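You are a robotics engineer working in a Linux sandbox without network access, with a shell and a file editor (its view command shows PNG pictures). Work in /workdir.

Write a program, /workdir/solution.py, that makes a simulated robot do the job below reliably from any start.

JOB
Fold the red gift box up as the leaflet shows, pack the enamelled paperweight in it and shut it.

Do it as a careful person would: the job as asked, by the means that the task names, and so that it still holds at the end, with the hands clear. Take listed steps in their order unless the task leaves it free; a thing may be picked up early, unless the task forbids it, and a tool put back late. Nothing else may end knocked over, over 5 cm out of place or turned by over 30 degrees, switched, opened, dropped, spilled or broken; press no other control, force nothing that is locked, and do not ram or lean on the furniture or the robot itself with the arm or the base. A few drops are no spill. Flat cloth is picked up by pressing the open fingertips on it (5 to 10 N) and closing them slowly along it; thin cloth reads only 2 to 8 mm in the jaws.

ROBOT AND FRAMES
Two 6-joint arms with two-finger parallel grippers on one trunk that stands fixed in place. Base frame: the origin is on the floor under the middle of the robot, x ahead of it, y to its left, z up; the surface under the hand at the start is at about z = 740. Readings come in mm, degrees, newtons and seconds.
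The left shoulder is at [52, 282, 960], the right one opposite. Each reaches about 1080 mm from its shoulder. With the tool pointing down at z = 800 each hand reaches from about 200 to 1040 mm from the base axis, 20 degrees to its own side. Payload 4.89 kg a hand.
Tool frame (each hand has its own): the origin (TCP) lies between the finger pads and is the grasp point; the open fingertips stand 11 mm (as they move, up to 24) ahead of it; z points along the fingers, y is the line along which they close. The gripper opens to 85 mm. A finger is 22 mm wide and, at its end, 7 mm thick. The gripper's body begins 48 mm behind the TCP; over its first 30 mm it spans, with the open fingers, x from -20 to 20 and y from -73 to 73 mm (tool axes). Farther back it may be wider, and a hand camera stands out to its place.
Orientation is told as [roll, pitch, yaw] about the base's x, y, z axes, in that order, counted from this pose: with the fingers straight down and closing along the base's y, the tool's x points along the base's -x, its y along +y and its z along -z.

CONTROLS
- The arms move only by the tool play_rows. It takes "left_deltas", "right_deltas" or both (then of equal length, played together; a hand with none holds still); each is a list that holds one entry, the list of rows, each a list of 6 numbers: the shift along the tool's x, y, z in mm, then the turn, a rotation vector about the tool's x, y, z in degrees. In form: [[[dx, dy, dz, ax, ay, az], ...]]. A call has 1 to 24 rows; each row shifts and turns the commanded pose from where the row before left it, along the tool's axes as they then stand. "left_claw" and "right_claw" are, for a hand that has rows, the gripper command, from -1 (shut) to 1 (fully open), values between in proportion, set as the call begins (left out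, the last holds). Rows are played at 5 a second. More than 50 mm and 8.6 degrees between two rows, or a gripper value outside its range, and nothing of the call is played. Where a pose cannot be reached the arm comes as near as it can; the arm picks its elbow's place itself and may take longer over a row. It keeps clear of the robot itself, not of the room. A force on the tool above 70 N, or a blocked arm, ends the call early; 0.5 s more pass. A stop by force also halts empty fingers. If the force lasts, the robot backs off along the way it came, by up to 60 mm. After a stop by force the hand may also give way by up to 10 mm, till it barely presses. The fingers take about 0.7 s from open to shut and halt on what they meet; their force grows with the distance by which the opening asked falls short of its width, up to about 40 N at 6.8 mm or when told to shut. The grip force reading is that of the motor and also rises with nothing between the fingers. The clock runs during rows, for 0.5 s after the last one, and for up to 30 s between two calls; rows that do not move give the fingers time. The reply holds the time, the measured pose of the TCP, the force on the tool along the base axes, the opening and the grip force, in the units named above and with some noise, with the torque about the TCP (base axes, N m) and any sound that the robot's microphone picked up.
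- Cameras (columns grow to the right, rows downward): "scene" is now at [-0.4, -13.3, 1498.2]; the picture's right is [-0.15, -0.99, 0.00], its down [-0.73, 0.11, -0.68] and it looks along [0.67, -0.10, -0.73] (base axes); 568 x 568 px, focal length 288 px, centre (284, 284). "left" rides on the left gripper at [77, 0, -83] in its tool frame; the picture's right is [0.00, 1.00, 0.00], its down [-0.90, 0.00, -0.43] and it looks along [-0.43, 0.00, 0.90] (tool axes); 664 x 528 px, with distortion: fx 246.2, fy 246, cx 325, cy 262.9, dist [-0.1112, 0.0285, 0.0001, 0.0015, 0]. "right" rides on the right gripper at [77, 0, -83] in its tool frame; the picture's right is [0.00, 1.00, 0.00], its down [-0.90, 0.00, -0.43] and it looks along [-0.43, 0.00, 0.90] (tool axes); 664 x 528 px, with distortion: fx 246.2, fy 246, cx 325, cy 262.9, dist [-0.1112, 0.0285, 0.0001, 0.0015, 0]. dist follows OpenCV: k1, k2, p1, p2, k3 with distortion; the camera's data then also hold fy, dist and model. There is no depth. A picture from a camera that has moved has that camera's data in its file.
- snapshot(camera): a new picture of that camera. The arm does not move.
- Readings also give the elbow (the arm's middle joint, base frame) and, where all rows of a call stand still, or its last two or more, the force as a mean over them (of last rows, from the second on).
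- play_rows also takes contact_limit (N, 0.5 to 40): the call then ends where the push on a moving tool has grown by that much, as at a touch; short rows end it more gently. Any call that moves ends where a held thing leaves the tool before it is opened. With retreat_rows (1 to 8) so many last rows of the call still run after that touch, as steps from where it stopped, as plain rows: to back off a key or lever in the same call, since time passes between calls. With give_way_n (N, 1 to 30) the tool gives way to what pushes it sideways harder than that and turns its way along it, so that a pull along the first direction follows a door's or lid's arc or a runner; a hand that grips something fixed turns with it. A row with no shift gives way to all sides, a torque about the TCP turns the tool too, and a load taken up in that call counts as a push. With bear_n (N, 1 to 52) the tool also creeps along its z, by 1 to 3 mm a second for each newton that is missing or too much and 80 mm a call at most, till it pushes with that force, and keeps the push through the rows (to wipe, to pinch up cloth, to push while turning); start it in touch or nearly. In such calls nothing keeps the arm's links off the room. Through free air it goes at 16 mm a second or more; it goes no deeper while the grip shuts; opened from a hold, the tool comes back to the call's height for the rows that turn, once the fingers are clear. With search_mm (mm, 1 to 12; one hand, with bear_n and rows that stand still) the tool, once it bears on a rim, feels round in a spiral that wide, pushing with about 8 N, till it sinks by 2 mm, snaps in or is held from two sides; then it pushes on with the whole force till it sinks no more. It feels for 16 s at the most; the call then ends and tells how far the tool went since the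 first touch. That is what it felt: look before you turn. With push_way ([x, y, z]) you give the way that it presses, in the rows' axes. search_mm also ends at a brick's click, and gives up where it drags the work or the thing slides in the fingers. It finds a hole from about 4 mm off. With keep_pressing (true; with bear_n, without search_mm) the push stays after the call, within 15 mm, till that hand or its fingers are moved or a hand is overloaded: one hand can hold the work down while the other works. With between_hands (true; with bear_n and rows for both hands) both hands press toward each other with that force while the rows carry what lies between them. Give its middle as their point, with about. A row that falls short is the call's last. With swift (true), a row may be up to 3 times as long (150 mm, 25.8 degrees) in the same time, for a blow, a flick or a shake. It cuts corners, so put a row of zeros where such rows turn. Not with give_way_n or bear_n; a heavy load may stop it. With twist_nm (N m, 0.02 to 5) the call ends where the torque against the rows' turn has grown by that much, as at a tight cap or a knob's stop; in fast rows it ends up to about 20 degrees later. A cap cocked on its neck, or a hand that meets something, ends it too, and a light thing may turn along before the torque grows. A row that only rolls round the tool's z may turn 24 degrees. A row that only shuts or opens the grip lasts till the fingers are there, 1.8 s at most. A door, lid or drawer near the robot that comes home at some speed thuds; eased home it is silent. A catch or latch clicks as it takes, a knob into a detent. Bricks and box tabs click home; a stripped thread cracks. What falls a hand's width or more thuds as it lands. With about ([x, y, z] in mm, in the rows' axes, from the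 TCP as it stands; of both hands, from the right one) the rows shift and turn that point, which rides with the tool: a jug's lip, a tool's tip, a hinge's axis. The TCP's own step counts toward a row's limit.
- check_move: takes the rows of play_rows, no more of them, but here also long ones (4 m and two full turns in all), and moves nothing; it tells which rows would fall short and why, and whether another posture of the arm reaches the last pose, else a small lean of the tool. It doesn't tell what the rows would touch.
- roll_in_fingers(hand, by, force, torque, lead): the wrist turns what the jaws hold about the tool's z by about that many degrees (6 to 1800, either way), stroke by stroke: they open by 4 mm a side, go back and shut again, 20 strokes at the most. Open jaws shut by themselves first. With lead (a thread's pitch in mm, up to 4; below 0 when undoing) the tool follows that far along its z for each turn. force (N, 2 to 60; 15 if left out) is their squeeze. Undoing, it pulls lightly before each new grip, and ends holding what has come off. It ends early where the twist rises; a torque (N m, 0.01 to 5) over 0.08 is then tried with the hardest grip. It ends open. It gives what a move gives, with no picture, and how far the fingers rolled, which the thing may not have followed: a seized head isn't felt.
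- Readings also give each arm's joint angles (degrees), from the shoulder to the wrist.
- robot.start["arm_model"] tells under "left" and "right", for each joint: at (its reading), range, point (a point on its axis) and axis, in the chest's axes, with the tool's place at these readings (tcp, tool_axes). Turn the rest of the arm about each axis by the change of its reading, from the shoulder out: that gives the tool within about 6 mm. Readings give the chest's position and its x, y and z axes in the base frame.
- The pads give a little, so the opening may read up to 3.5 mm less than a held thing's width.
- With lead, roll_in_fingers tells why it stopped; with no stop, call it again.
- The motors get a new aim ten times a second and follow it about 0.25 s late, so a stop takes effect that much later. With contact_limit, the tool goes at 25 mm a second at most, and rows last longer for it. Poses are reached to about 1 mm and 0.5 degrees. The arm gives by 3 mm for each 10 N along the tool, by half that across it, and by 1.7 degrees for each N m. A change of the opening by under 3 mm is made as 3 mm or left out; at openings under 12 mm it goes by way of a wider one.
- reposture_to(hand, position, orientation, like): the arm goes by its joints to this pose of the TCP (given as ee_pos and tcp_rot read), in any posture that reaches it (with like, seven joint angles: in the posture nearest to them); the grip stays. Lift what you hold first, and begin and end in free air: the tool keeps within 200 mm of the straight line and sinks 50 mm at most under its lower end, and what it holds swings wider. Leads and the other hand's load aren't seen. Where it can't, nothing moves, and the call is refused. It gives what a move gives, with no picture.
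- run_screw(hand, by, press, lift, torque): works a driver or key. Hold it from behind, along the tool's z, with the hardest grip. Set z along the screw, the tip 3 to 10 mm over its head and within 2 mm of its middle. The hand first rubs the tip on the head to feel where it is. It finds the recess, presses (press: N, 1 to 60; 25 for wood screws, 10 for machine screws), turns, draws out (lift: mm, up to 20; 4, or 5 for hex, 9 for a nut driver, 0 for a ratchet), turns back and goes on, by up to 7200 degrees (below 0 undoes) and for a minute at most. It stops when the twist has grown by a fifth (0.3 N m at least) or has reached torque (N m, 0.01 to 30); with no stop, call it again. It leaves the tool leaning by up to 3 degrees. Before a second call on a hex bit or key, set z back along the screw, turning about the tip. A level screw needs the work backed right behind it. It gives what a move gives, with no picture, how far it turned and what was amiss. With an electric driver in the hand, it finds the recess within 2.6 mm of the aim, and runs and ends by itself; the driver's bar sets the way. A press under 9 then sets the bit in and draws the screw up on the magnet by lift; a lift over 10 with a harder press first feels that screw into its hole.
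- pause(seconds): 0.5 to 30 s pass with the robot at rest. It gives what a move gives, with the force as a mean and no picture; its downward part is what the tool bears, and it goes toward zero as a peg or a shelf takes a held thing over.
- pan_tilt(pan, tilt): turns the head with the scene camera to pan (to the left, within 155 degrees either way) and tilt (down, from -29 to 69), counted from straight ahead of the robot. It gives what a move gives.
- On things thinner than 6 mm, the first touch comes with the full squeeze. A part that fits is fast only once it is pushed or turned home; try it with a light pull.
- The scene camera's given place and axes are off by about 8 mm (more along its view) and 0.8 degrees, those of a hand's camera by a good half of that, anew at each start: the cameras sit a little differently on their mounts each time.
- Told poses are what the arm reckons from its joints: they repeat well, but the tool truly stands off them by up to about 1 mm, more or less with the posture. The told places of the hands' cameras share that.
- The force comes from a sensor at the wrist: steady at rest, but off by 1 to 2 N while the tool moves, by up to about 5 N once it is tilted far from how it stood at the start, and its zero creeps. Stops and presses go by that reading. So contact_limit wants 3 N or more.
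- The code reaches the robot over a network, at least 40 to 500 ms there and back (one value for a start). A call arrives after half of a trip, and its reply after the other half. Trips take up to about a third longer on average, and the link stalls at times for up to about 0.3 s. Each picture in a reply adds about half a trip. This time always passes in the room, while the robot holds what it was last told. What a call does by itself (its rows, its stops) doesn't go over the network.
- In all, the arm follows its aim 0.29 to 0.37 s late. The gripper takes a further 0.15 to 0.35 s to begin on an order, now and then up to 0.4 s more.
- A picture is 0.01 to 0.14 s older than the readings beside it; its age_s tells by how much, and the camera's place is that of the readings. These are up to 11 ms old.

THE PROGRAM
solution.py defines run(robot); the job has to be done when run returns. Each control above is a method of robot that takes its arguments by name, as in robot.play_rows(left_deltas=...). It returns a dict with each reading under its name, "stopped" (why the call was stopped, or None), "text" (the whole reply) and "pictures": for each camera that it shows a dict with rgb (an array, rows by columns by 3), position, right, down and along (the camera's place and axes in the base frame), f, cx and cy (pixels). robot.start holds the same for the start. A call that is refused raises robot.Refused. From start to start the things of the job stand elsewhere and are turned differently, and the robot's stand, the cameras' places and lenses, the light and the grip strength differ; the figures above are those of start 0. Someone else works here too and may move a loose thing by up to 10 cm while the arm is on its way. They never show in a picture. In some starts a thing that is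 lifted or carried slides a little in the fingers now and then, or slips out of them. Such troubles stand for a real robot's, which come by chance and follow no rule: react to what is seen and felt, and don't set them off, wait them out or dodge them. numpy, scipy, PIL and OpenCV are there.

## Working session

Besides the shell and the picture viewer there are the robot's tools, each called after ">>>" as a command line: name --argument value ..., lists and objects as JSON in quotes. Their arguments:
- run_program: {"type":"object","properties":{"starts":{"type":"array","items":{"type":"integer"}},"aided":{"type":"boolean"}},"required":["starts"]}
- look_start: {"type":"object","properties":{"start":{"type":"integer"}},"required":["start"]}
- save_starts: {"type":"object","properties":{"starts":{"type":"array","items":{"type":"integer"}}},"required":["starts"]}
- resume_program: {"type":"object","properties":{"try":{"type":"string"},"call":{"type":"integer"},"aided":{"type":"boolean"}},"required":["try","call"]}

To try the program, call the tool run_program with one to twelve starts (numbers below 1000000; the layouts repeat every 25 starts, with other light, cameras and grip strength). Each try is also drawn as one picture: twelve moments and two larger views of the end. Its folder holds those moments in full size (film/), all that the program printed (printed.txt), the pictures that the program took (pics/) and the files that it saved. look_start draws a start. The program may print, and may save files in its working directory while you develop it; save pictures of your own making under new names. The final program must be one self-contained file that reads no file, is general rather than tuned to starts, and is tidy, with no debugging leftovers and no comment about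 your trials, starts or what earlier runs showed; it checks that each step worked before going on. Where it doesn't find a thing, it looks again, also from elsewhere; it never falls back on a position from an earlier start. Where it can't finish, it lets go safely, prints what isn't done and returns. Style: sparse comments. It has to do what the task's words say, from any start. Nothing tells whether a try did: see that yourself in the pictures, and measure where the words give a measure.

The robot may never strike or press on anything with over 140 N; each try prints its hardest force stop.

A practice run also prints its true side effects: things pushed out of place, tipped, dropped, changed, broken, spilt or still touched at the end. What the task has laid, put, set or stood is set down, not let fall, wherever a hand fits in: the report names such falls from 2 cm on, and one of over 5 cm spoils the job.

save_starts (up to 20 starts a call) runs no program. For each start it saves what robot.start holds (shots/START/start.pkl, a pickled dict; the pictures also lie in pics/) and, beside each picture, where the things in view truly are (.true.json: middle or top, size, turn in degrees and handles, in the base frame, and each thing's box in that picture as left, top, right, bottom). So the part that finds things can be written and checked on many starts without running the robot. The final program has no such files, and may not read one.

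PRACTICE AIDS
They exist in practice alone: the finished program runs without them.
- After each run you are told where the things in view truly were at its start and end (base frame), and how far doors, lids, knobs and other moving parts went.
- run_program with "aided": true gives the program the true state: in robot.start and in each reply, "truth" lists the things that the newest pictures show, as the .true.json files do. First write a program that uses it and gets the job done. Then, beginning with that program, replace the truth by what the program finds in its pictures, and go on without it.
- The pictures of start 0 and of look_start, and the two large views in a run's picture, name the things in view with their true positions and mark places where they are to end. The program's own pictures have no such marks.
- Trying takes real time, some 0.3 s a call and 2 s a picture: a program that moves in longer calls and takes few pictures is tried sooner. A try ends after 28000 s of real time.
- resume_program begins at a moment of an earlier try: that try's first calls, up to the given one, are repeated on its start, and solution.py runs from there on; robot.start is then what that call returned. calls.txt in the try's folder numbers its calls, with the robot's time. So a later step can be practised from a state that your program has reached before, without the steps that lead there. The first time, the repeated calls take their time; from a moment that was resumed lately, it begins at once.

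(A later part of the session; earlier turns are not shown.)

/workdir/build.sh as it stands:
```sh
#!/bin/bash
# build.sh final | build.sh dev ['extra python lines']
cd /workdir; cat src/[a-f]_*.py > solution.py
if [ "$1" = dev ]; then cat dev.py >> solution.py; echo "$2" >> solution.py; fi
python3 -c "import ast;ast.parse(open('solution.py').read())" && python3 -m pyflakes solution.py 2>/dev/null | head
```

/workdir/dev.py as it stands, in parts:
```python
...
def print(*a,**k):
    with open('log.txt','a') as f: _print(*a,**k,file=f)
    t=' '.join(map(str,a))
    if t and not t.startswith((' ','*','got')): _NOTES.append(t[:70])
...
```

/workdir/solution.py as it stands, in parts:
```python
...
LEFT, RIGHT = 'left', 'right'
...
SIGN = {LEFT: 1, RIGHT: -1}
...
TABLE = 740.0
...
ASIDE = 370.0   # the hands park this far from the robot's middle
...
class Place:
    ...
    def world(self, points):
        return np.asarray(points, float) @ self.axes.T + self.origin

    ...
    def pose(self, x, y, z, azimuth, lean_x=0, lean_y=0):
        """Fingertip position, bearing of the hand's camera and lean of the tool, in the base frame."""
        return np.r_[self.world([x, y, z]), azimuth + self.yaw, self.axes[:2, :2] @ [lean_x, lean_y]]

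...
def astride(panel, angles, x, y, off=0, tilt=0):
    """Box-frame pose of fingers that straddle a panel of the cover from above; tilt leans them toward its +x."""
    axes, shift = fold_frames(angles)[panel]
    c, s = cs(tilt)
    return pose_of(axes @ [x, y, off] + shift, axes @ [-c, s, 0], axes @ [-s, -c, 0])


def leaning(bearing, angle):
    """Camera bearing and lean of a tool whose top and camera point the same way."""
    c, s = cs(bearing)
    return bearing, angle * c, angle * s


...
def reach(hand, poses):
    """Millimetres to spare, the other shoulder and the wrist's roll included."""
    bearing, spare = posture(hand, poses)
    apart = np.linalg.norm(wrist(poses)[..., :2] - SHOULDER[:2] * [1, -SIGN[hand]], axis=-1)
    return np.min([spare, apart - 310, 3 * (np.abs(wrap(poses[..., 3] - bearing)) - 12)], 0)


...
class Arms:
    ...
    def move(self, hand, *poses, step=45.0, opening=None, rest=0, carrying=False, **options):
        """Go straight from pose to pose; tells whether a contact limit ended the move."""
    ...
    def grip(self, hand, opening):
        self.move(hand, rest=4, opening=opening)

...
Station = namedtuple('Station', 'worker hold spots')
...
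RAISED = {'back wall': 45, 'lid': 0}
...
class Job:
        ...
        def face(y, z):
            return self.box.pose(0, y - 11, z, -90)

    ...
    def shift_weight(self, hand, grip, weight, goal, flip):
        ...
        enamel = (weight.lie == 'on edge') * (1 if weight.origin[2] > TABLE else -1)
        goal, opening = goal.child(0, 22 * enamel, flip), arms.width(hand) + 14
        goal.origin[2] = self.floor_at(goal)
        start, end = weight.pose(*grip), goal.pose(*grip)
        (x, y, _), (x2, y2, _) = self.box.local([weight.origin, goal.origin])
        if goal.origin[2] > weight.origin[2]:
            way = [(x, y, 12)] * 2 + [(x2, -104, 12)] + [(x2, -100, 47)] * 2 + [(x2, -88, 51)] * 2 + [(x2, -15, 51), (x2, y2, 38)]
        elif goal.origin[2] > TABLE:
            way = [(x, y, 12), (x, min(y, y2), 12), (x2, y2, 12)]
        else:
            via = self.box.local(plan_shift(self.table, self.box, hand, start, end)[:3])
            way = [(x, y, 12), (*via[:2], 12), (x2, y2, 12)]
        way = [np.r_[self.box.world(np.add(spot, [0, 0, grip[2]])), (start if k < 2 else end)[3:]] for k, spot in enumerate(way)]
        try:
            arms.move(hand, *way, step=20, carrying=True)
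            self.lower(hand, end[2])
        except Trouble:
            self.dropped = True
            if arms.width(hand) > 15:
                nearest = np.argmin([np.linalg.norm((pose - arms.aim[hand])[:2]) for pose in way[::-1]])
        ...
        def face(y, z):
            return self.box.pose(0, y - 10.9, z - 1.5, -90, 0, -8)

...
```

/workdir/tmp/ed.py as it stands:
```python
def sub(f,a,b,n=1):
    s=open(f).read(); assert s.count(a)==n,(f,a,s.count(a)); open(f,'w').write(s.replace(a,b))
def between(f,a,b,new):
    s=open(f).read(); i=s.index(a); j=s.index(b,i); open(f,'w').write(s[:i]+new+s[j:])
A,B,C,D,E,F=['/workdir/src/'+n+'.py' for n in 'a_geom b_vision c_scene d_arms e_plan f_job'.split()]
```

View /workdir/tmp/b.png

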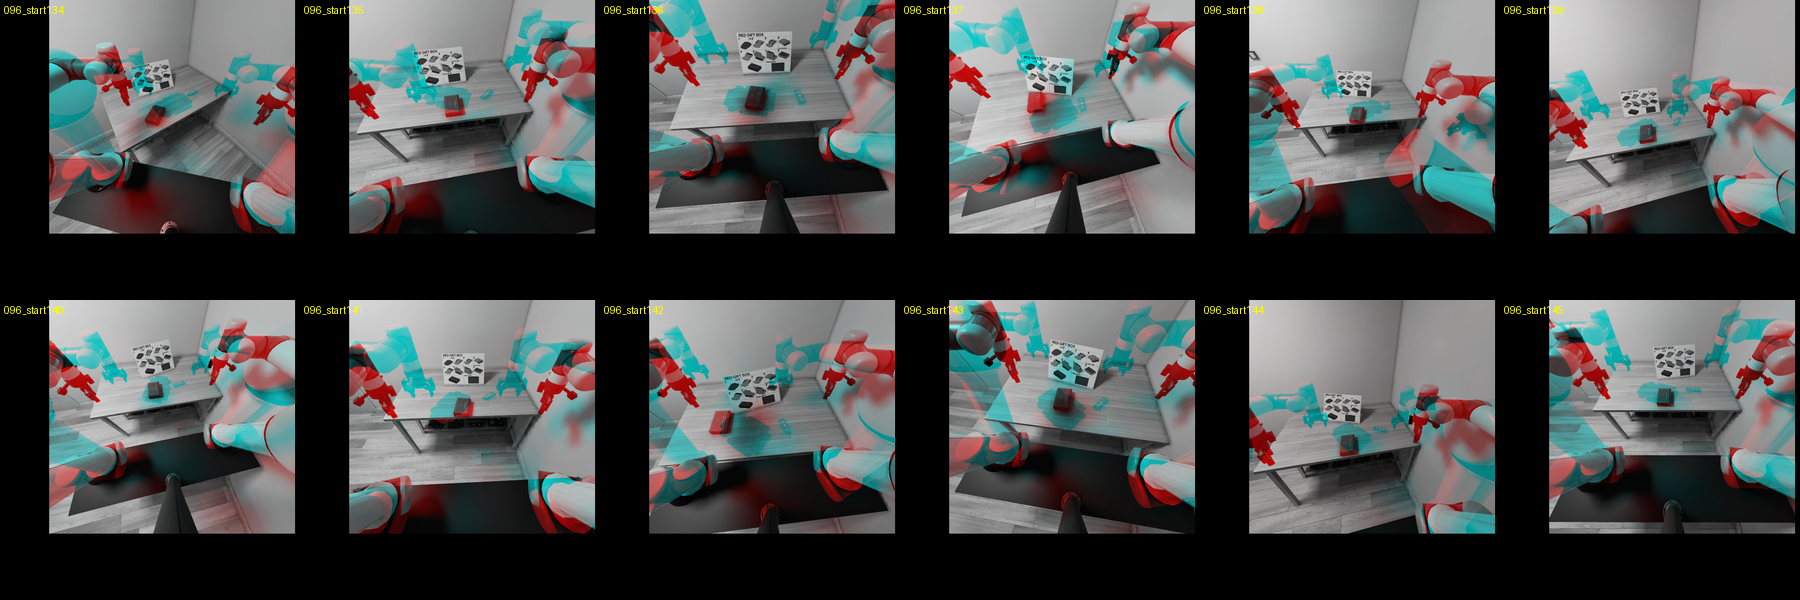

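View /workdir/tmp/a.png

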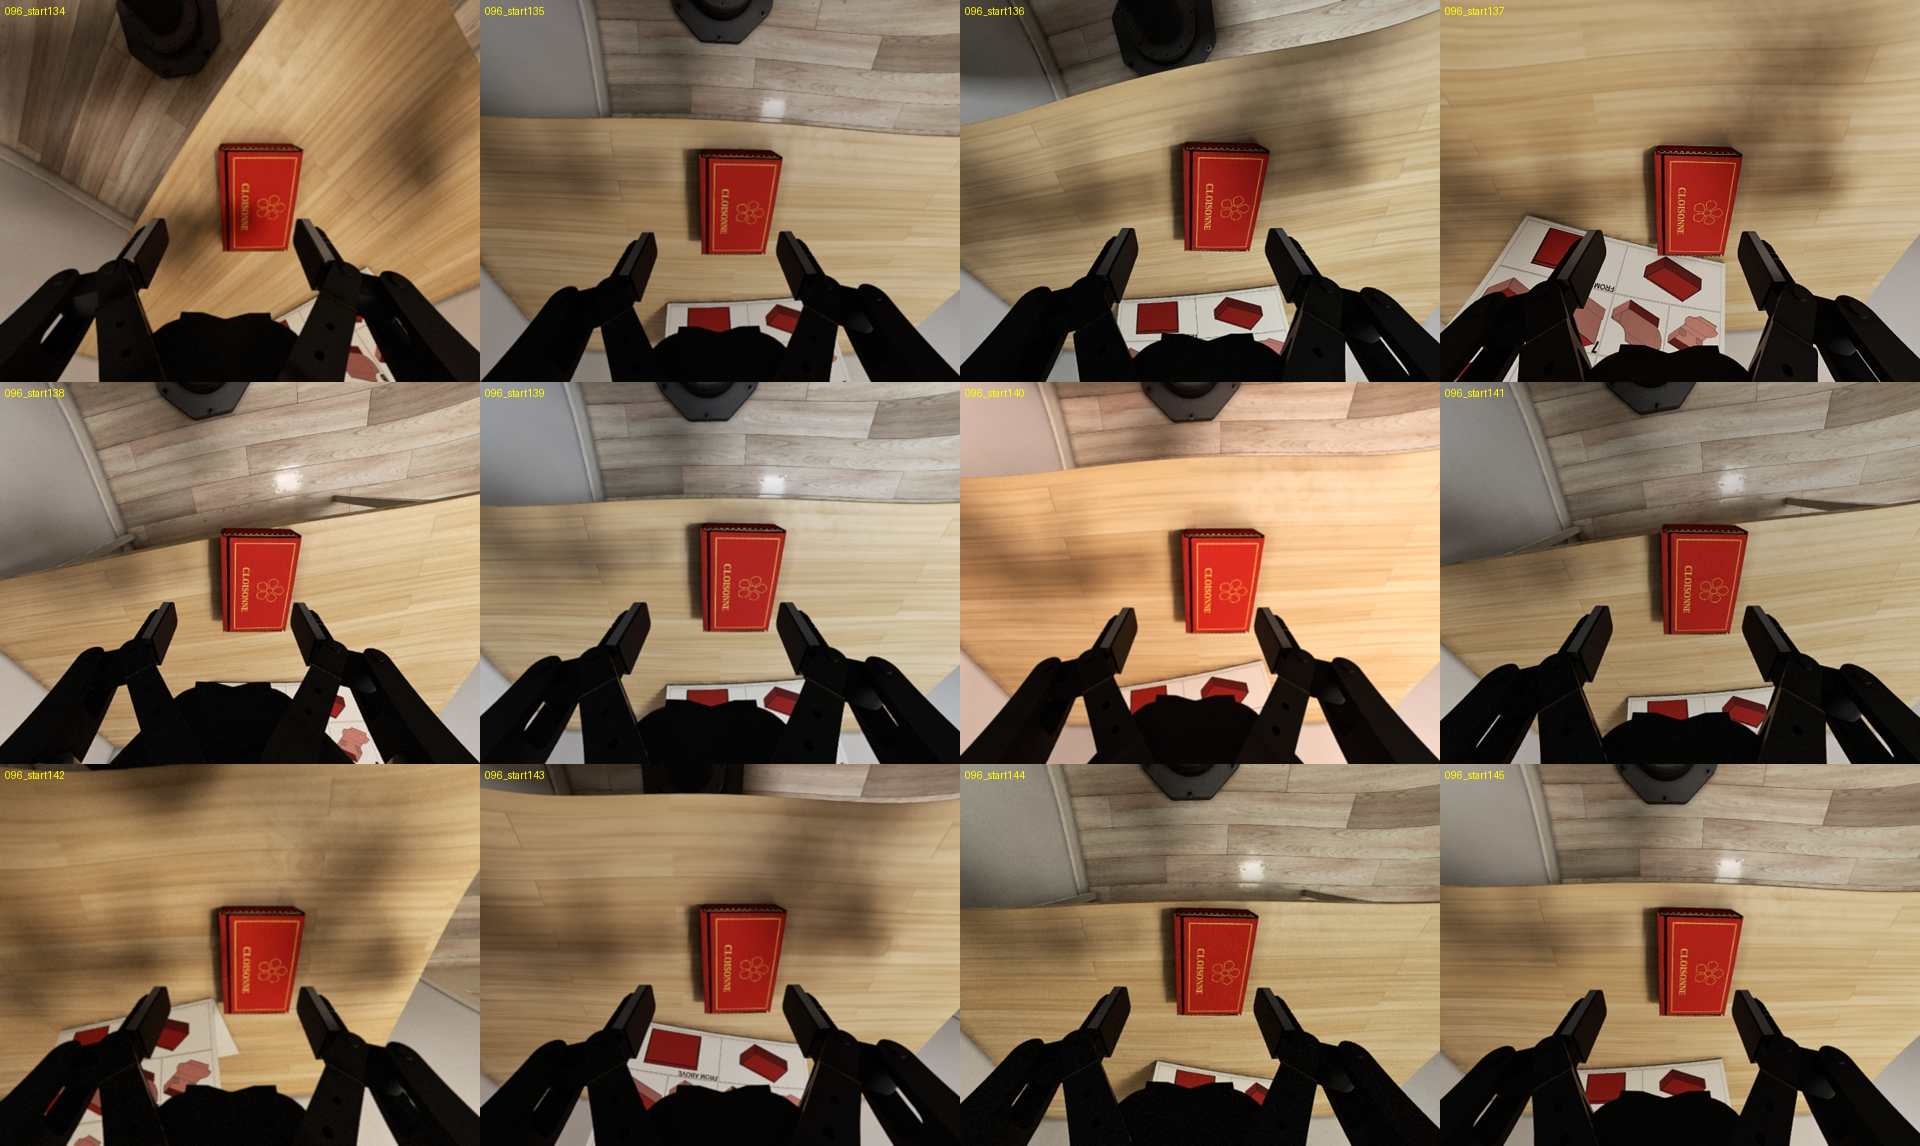

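```bash
cd /workdir && cat > tmp/leaf2.py <<'EOF'
import sys,glob,numpy as np,cv2
# largest picture shift of the leaflet's printed red drawings between the first and the last film frame
for d in sorted(sum((glob.glob(f'runs/{r}_*') for r in sys.argv[1:]),[])):
    fs=sorted(glob.glob(d+'/film/*.png')); A,B=[cv2.imread(f) for f in (fs[0],fs[-1])]
    a,b=[cv2.cvtColor(x,cv2.COLOR_BGR2GRAY) for x in (A,B)]
    f=B.astype(float); red=(f[...,2]>1.25*f[...,1])&(f[...,2]>1.25*f[...,0])&(f[...,1]<1.15*f[...,0])
    white=(np.abs(f[...,2]-f[...,0])<0.2*f[...,2])&(b>0.6*np.percentile(b,95))
    m=(cv2.blur(np.float32(red),(15,15))>0.12)&(cv2.blur(np.float32(white),(15,15))>0.3)
    p=cv2.goodFeaturesToTrack(b,60,0.05,3,mask=np.uint8(m))
    if p is None: print(d,'?'); continue
    q,ok,err=cv2.calcOpticalFlowPyrLK(b,a,p,None,winSize=(9,9),maxLevel=2)
    s=np.linalg.norm((q-p)[:,0],axis=1)[(ok[:,0]>0)&(err[:,0]<20)]
    print(d[5:],len(p),len(s),np.percentile(s,[50,80]).round(2) if len(s) else '',end=' | ')
EOF
python3 tmp/leaf2.py 096 091 093; echo; awk 'length>125{print FILENAME":"FNR": "length}' src/*.py; cat src/b_vision.py
```

```text
091_start111 60 50 [0.09 0.12] | 091_start112 60 25 [0.09 0.21] | 091_start113 55 55 [0.09 0.1 ] | 091_start114 46 46 [0.01 0.04] | 091_start115 45 45 [0.01 0.03] | 091_start116 33 33 [0.06 0.09] | 091_start117 55 38 [4.62 6.45] | runs/091_start118 ?
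091_start119 46 20 [0.06 0.07] | 091_start120 3 3 [0.06 0.06] | 091_start121 57 57 [0.01 0.01] | runs/091_start122 ?
093_start112 45 1 [20.54 20.54] | 096_start134 1 0  | 096_start135 42 31 [0.09 0.1 ] | 096_start136 60 60 [0.09 0.1 ] | 096_start137 28 16 [0.16 0.46] | 096_start138 38 28 [0.01 0.02] | 096_start139 50 50 [0.02 0.03] | runs/096_start140 ?
096_start141 32 32 [0.01 0.01] | runs/096_start142 ?
096_start143 9 1 [0.14 0.14] | runs/096_start144 ?
runs/096_start145 ?

src/c_scene.py:41: 126
src/e_plan.py:54: 131
src/f_job.py:241: 126
src/f_job.py:551: 126
src/f_job.py:630: 130
src/f_job.py:636: 129
src/f_job.py:696: 133


# ---------------------------------------------------------------- seeing

RED = 0.27      # redness that parts the card from the table
SWAYING = ('back wall', 'lid')
MOUNT_ERROR = {'scene': (10.0, 1.0), LEFT: (5.0, 0.6), RIGHT: (5.0, 0.6)}


def sample(image, pixels, outside=np.nan):
    flat = np.float32(pixels).reshape(-1, 2)
    pad = -len(flat) % 512
    grid = np.r_[flat, np.zeros((pad, 2), np.float32)].reshape(-1, 512, 2)
    values = cv2.remap(image, grid, None, cv2.INTER_LINEAR, borderValue=(outside,) * 4)
    return values.reshape(-1, *image.shape[2:])[:len(flat)].reshape(pixels.shape[:-1] + image.shape[2:])


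class View:
    """A picture with its camera; mount corrects the told place and axes."""

    def __init__(self, name, picture, mount):
        self.name, self.mount = name, mount
        self.rgb = cv2.GaussianBlur(np.float32(picture['rgb']), (0, 0), 0.6)
        self.position = np.array(picture['position'], float)
        self.axes = np.array([picture[k] for k in ('right', 'down', 'along')], float)
        self.focal = np.array([picture['f'], picture.get('fy', picture['f'])])
        self.centre = np.array([picture['cx'], picture['cy']])
        self.dist = picture.get('dist', np.zeros(5))
        red, green, blue = np.moveaxis(self.rgb, -1, 0)
        self.redness = (red - green) / (red + green + 20)
        shaded_wood = (green > 25) & (green - blue > 0.1 * (green + blue + 20))
        self.clear = np.float32((self.redness < RED) & ((green > 55) | shaded_wood))
        # 1 on card, -1 on what is plainly not card, 0 on dark things such as the grippers
        self.evidence = np.float32(self.redness > RED) - self.clear

    def project(self, points):
        d = ((points - self.position) @ self.axes.T - self.mount[:3]) @ turn(self.mount[3:])
        depth = np.maximum(d[..., 2], 10.0)
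        x, y = np.clip(d[..., 0] / depth, -3, 3), np.clip(d[..., 1] / depth, -3, 3)
        k1, k2, p1, p2, k3 = self.dist
        r = x * x + y * y
        gain = 1 + r * (k1 + r * (k2 + r * k3))
        return np.stack([x * gain + 2 * p1 * x * y + p2 * (r + 2 * x * x),
                         y * gain + 2 * p2 * x * y + p1 * (r + 2 * y * y)], -1) * self.focal + self.centre

    def from_above(self, xs, ys, height=0.0):
        """The picture as it lies in a level plane; rows follow xs and columns ys."""
        grid = np.stack(np.meshgrid(xs, ys, [TABLE + height], indexing='ij'), -1)[:, :, 0]
        return sample(self.rgb, self.project(grid), 0)


def silhouette(view, box):
    """Box-frame points on the card's rim as the view sees it, their picture normals, and how they follow the cover."""
    frames = fold_frames(box.angles)
    swayed = [fold_frames({**box.angles, hinge: box.angles.get(hinge, 0) + 1}) for hinge in SWAYING]
    eye = box.local(view.position)
    cover = np.zeros(view.redness.shape, np.uint8)
    parts = []
    for name, (rim, out) in RIMS.items():
        axes, middles = frames[name][0], on_panel(frames[name], rim)
        ray = eye - middles.mean(0)
        facing, scale = ray @ axes[:, 2] / np.linalg.norm(ray), view.focal[0] / np.linalg.norm(ray)
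        spots = middles + axes[:, 2] * np.sign(facing) * CARD / 2
        pixels = view.project(box.world(spots))
        cv2.fillPoly(cover, [np.int32(np.round(pixels))], 1)
        if name in CUT_EDGES and abs(facing) < 0.12:
            cv2.polylines(cover, [np.int32(np.round(pixels))], True, 1, int(3 * CARD * scale) + 1)
        way = view.project(box.world(spots + out[:, ::-1] * [-1, 1] @ axes[:, :2].T)) - pixels
        size = np.linalg.norm(way, axis=1, keepdims=True) + 1e-9
        across = way[:, ::-1] * [1, -1] / size
        beyond = view.project(box.world(spots + out @ axes[:, :2].T)) - pixels
        parts.append((spots, across * np.sign((across * beyond).sum(1, keepdims=True)),
                      np.stack([on_panel(other[name], rim) - middles for other in swayed], -1),
                      (size[:, 0] > 0.3 * scale) & box.known(name)))
    points, normals, sway, plain = map(np.concatenate, zip(*parts))
    probes = view.project(box.world(points))[:, None] + normals[:, None] * np.array([[2.0], [4.5]])
    keep = plain & (sample(np.float32(cover), probes).max(1) < 0.5)
    return points[keep], normals[keep], sway[keep]


def find_edges(view, pixels, normals, span):
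    """Offset of the nearest step from card to background along each normal; nan where there is none."""
    steps = np.arange(-span - 3, span + 4.1, 0.5)
    probes = pixels[:, None] + normals[:, None] * steps[:, None]
    level = sample(view.redness, probes) - RED
    clear = sample(view.clear, probes, 0)
    inner, outer = level[:, 4:-9], level[:, 5:-8]
    step = (inner > 0) & (outer <= 0) & (level[:, :-13] > 0) & (clear[:, 13:] > 0.5)
    offsets = steps[4:-9] + 0.5 * inner / np.where(step, inner - outer, 1)
    nearest = np.where(step, np.abs(offsets), np.inf).argmin(1)
    rows = np.arange(len(pixels))
    return np.where(step[rows, nearest], offsets[rows, nearest], np.nan)


def agreement(view, box):
    """How many rim points lie on an edge of the picture, and their share of those in plain view."""
    points, normals, _ = silhouette(view, box)
    pixels = view.project(box.world(points))
    hits = np.abs(find_edges(view, pixels, normals, 2.5)) < 2.5
    misses = (sample(view.clear, pixels - 3 * normals, 0) > 0.5) | (sample(view.redness, pixels + 4 * normals) > RED)
    return hits.sum(), hits.sum() / max((hits | misses).sum(), 1)


def best_fit(view, boxes):
    return max(boxes, key=lambda box: np.prod(agreement(view, box)))


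def fit_box(views, box, calibrate=False, spans=(12, 6, 3, 2)):
    """Align the box and its raised cover with the views; with calibrate, the cameras' mounts are fitted too."""
    mounts = {view.name: view.mount for view in views} if calibrate else {}
    start = np.r_[box.origin[:2], box.yaw, [box.angles.get(hinge, 0) for hinge in SWAYING], np.zeros(6 * len(mounts))]
    spread = np.concatenate([[30, 30, 10], [4 if hinge in box.angles else 1e-3 for hinge in SWAYING]]
                            + [np.repeat(MOUNT_ERROR[name], 3) for name in mounts])
    values = np.concatenate([start[:5], *mounts.values()])

    def placed(v):
        for k, mount in enumerate(mounts.values()):
            mount[:] = v[5 + 6 * k:11 + 6 * k]
        return Box(*v[:3], {**box.angles, **{h: a for h, a in zip(SWAYING, v[3:5]) if h in box.angles}}, box.loose)

    for span in spans:
        now, matches = placed(values), []
        for view in views:
            points, normals, sway = silhouette(view, now)
            pixels = view.project(now.world(points))
            offsets = find_edges(view, pixels, normals, span)
            ok = np.isfinite(offsets)
            scale = 1 / np.hypot(1, np.minimum(points[ok, 2] / 45, 1)) / (span / 4)
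            matches.append((view, (points - sway @ values[3:5])[ok], sway[ok], normals[ok],
                            (pixels * normals).sum(1)[ok] + offsets[ok], scale))

        def errors(v):
            trial = placed(v)
            gaps = np.concatenate([((view.project(trial.world(points + sway @ v[3:5])) * normals).sum(1) - aim) * scale
                                   for view, points, sway, normals, aim, scale in matches])
            return np.r_[gaps / (1 + gaps ** 2 / 2) ** 0.3, (v - start) / spread]

        values = least_squares(errors, values, x_scale=spread, max_nfev=12).x
    return placed(values)


def search_box(view, near, shift, twist):
    """The best-fitting box within a shift and a twist of near."""
    frames = fold_frames(near.angles)
    spots = np.vstack([on_panel(frames[name], 0.85 * rim[::3] + 0.15 * rim.mean(0))
                       for name, (rim, _) in RIMS.items() if near.known(name)])
    evidence = cv2.GaussianBlur(view.evidence, (0, 0), 1.5)
    reach = np.arange(-shift, shift + 1, 8.0)
    shifts = np.pad(grid_of(reach, reach), ((0, 0), (0, 1)))
    found = []
    for turned in (near.child(0, 0, yaw) for yaw in np.arange(-twist, twist + 1, 5.0)):
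        scores = sample(evidence, view.project(turned.world(spots) + shifts[:, None]), 0).mean(1)
        found.append((scores.max(), Box(*(near.origin + shifts[scores.argmax()])[:2], turned.yaw, near.angles, near.loose)))
    boxes = [box for _, box in sorted(found, key=lambda item: -item[0])]
    rivals = [box for box in boxes if abs(wrap(box.yaw - boxes[0].yaw)) > 30]
    return best_fit(view, [fit_box([view], box) for box in boxes[:1] + rivals[:1]])


def card_mask(view, box, names):
    """Where in the picture these panels would show."""
    frames, mask = fold_frames(box.angles), np.zeros(view.redness.shape, np.uint8)
    for name in names:
        cv2.fillPoly(mask, [np.int32(np.round(view.project(box.world(on_panel(frames[name], RIMS[name][0])))))], 1)
    return mask > 0


def match_cover(view, box):
    """The box with back wall and lid at whatever angles fit its silhouette best."""
    def overlap(trial):
        return view.evidence[card_mask(view, trial, PANELS)].sum()

    trials = [box.bent(dict(zip(SWAYING, pair))) for pair in grid_of(np.arange(0, 91, 10), np.arange(0, 91, 10))]
    return best_fit(view, [fit_box([view], trial) for trial in sorted(trials, key=overlap)[-3:]])


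def find_blank(view):
    """The flat blank anywhere on the table, or None."""
    xs, ys = np.arange(150, 1200, 4.0), np.arange(-650, 650, 4.0)
    top = view.from_above(xs, ys, CARD)
    red = np.uint8((top[..., 0] - top[..., 1]) / (top[..., 0] + top[..., 1] + 20) > RED)
    red = cv2.morphologyEx(red, cv2.MORPH_OPEN, np.ones((5, 5), np.uint8))
    _, _, stats, middles = cv2.connectedComponentsWithStats(red)
    for blob in 1 + np.argsort(-stats[1:, cv2.CC_STAT_AREA])[:2]:
        box = search_box(view, Box(xs[0] + 4 * middles[blob, 1], ys[0] + 4 * middles[blob, 0], 0), 88, 180)
        hits, share = agreement(view, box)
        if hits > 90 and share > 0.7:
            return box
    return None
```

```bash
cd /workdir && for s in "c_scene.py 41" "e_plan.py 54" "f_job.py 241" "f_job.py 551" "f_job.py 630" "f_job.py 636" "f_job.py 696"; do set -- $s; sed -n "${2}p" src/$1; done; awk 'length>120' solution.py | wc -l; grep -n "#" solution.py | grep -v "^.*# ---" | cut -c1-150
```

```text
        return self.STEP * (cv2.distanceTransform(1 - things, cv2.DIST_L2, 5) - cv2.distanceTransform(things, cv2.DIST_L2, 5))
        'flap': Station(LEFT, in_tray, [astride('flap', RAISED, 0, 270), astride('flap', {'back wall': 32, 'flap': 103}, 0, 220)]),
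        hand, tool = max(((hand, leaning(180 - 50 * k - self.box.yaw, lean)) for hand, k in SIGN.items() for lean in (0, 25)),
                hand, above = LEFT if y > 50 else RIGHT, np.array([x - 50, np.clip(y, -ASIDE, ASIDE), TABLE + 300, 180, 0, 0])
            way = [(x, y, 12)] * 2 + [(x2, -104, 12)] + [(x2, -100, 47)] * 2 + [(x2, -88, 51)] * 2 + [(x2, -15, 51), (x2, y2, 38)]
        way = [np.r_[self.box.world(np.add(spot, [0, 0, grip[2]])), (start if k < 2 else end)[3:]] for k, spot in enumerate(way)]
        arms.move(RIGHT, *(face(*p) for p in [(-70, 66), (-66, 63), (-62, 58), (-56, 54), (-50, 52), (-43.5, 51.5)]), step=4, rest=1)
18
14:TIP = 24.0      # shut fingertips ahead of the TCP
15:CARD = 2.7      # thickness of the card
16:HOVER = 130.0   # fingertip height for looking and travelling
18:BEAM = 185.0    # the robot's own frame reaches this far ahead
19:ASIDE = 370.0   # the hands park this far from the robot's middle
20:WALL = -420.0   # a wrist farther right than this may bring its forearm against the wall
168:    FACES = {'upright': (34, 22), 'upside down': (44, 22), 'on edge': (22, 42)}  # width and height of what shows
180:RED = 0.27      # redness that parts the card from the table
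208:        # 1 on card, -1 on what is plainly not card, 0 on dark things such as the grippers
438:    # The robot's joint caps are blue too, but much paler.
479:    # A wing's edge runs out from its hinge, so its direction tells more than its place.
644:                # Card that springs off an open finger is reported like a dropped thing.
1119:        # A panel that juts far over the table's edge droops.
1204:        # Halfway the finger slides upward, which lifts the ear's corner over the slots in the base.
1259:            # A slight lift keeps the tabs from jamming on the base before they reach their slots.
1458:        # One that has rolled off the front wall stands with its enamel away from it.
```

```bash
cd /workdir && python3 - <<'EOF'
import sys; sys.path.insert(0,'tmp')
from ed import *
sub(C,'''        return self.STEP * (cv2.distanceTransform(1 - things, cv2.DIST_L2, 5) - cv2.distanceTransform(things, cv2.DIST_L2, 5))
''','''        outside, inside = (cv2.distanceTransform(mask, cv2.DIST_L2, 5) for mask in (1 - things, things))
        return self.STEP * (outside - inside)
''')
sub(E,'''        'flap': Station(LEFT, in_tray, [astride('flap', RAISED, 0, 270), astride('flap', {'back wall': 32, 'flap': 103}, 0, 220)]),
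''','''        'flap': Station(LEFT, in_tray, [astride('flap', RAISED, 0, 270),
                                        astride('flap', {'back wall': 32, 'flap': 103}, 0, 220)]),
''')
sub(F,'''        hand, tool = max(((hand, leaning(180 - 50 * k - self.box.yaw, lean)) for hand, k in SIGN.items() for lean in (0, 25)),
                         key=lambda option: min(reach(option[0], self.box.pose(*p, *option[1])) for p in (start, finish)))
''','''        options = [(hand, leaning(180 - 50 * k - self.box.yaw, lean)) for hand, k in SIGN.items() for lean in (0, 25)]
        hand, tool = max(options, key=lambda option: min(
            reach(option[0], self.box.pose(*spot, *option[1])) for spot in (start, finish)))
''')
sub(F,'''                hand, above = LEFT if y > 50 else RIGHT, np.array([x - 50, np.clip(y, -ASIDE, ASIDE), TABLE + 300, 180, 0, 0])
''','''                hand = LEFT if y > 50 else RIGHT
                above = np.array([x - 50, np.clip(y, -ASIDE, ASIDE), TABLE + 300, 180, 0, 0])
''')
sub(F,'''            way = [(x, y, 12)] * 2 + [(x2, -104, 12)] + [(x2, -100, 47)] * 2 + [(x2, -88, 51)] * 2 + [(x2, -15, 51), (x2, y2, 38)]
''','''            over = [(-104, 12), (-100, 47), (-100, 47), (-88, 51), (-88, 51), (-15, 51), (y2, 38)]
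            spots = [(x, y, 12)] * 2 + [(x2, *spot) for spot in over]
''')
sub(F,"            way = [(x, y, 12), (x, min(y, y2), 12), (x2, y2, 12)]","            spots = [(x, y, 12), (x, min(y, y2), 12), (x2, y2, 12)]")
sub(F,"            way = [(x, y, 12), (*via[:2], 12), (x2, y2, 12)]","            spots = [(x, y, 12), (*via[:2], 12), (x2, y2, 12)]")
sub(F,'''        way = [np.r_[self.box.world(np.add(spot, [0, 0, grip[2]])), (start if k < 2 else end)[3:]] for k, spot in enumerate(way)]
''','''        way = [np.r_[self.box.world(np.add(spot, [0, 0, grip[2]])), (start if k < 2 else end)[3:]]
               for k, spot in enumerate(spots)]
''')
sub(F,'''        arms.move(RIGHT, *(face(*p) for p in [(-70, 66), (-66, 63), (-62, 58), (-56, 54), (-50, 52), (-43.5, 51.5)]), step=4, rest=1)
''','''        push = [(-70, 66), (-66, 63), (-62, 58), (-56, 54), (-50, 52), (-43.5, 51.5)]
        arms.move(RIGHT, *(face(*p) for p in push), step=4, rest=1)
''')
EOF
./build.sh final; diff <(cat old/src_096/[a-f]_*.py) solution.py | grep -c '^[<>]'; sed -n '/def shift_weight/,/def lower/p' solution.py; rm -rf old/src_097; cp -r src old/src_097
```

```text
27
    def shift_weight(self, hand, grip, weight, goal, flip):
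        """Carry the paperweight just above the table, and higher only across the front wall."""
        arms = self.arms
        self.pick(hand, weight, grip)
        # One that has rolled off the front wall stands with its enamel away from it.
        enamel = (weight.lie == 'on edge') * (1 if weight.origin[2] > TABLE else -1)
        goal, opening = goal.child(0, 22 * enamel, flip), arms.width(hand) + 14
        goal.origin[2] = self.floor_at(goal)
        start, end = weight.pose(*grip), goal.pose(*grip)
        (x, y, _), (x2, y2, _) = self.box.local([weight.origin, goal.origin])
        if goal.origin[2] > weight.origin[2]:
            over = [(-104, 12), (-100, 47), (-100, 47), (-88, 51), (-88, 51), (-15, 51), (y2, 38)]
            spots = [(x, y, 12)] * 2 + [(x2, *spot) for spot in over]
        elif goal.origin[2] > TABLE:
            spots = [(x, y, 12), (x, min(y, y2), 12), (x2, y2, 12)]
        else:
            via = self.box.local(plan_shift(self.table, self.box, hand, start, end)[:3])
            spots = [(x, y, 12), (*via[:2], 12), (x2, y2, 12)]
        way = [np.r_[self.box.world(np.add(spot, [0, 0, grip[2]])), (start if k < 2 else end)[3:]]
               for k, spot in enumerate(spots)]
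        try:
            arms.move(hand, *way, step=20, carrying=True)
            self.lower(hand, end[2])
        except Trouble:
            self.dropped = True
            if arms.width(hand) > 15:
                nearest = np.argmin([np.linalg.norm((pose - arms.aim[hand])[:2]) for pose in way[::-1]])
                arms.move(hand, *way[::-1][nearest:], step=20, carrying=True)
                self.lower(hand, start[2])
            raise
        finally:
            arms.grip(hand, opening)
        if enamel:
            top = end + [0, 0, 31, 0, 0, 0]
            arms.move(hand, top, top, top - np.r_[self.box.axes @ [0, 42 * enamel, 0], 0, 0, 0], step=8, rest=2)
        arms.rise(hand, 110)

    def lower(self, hand, z):
```

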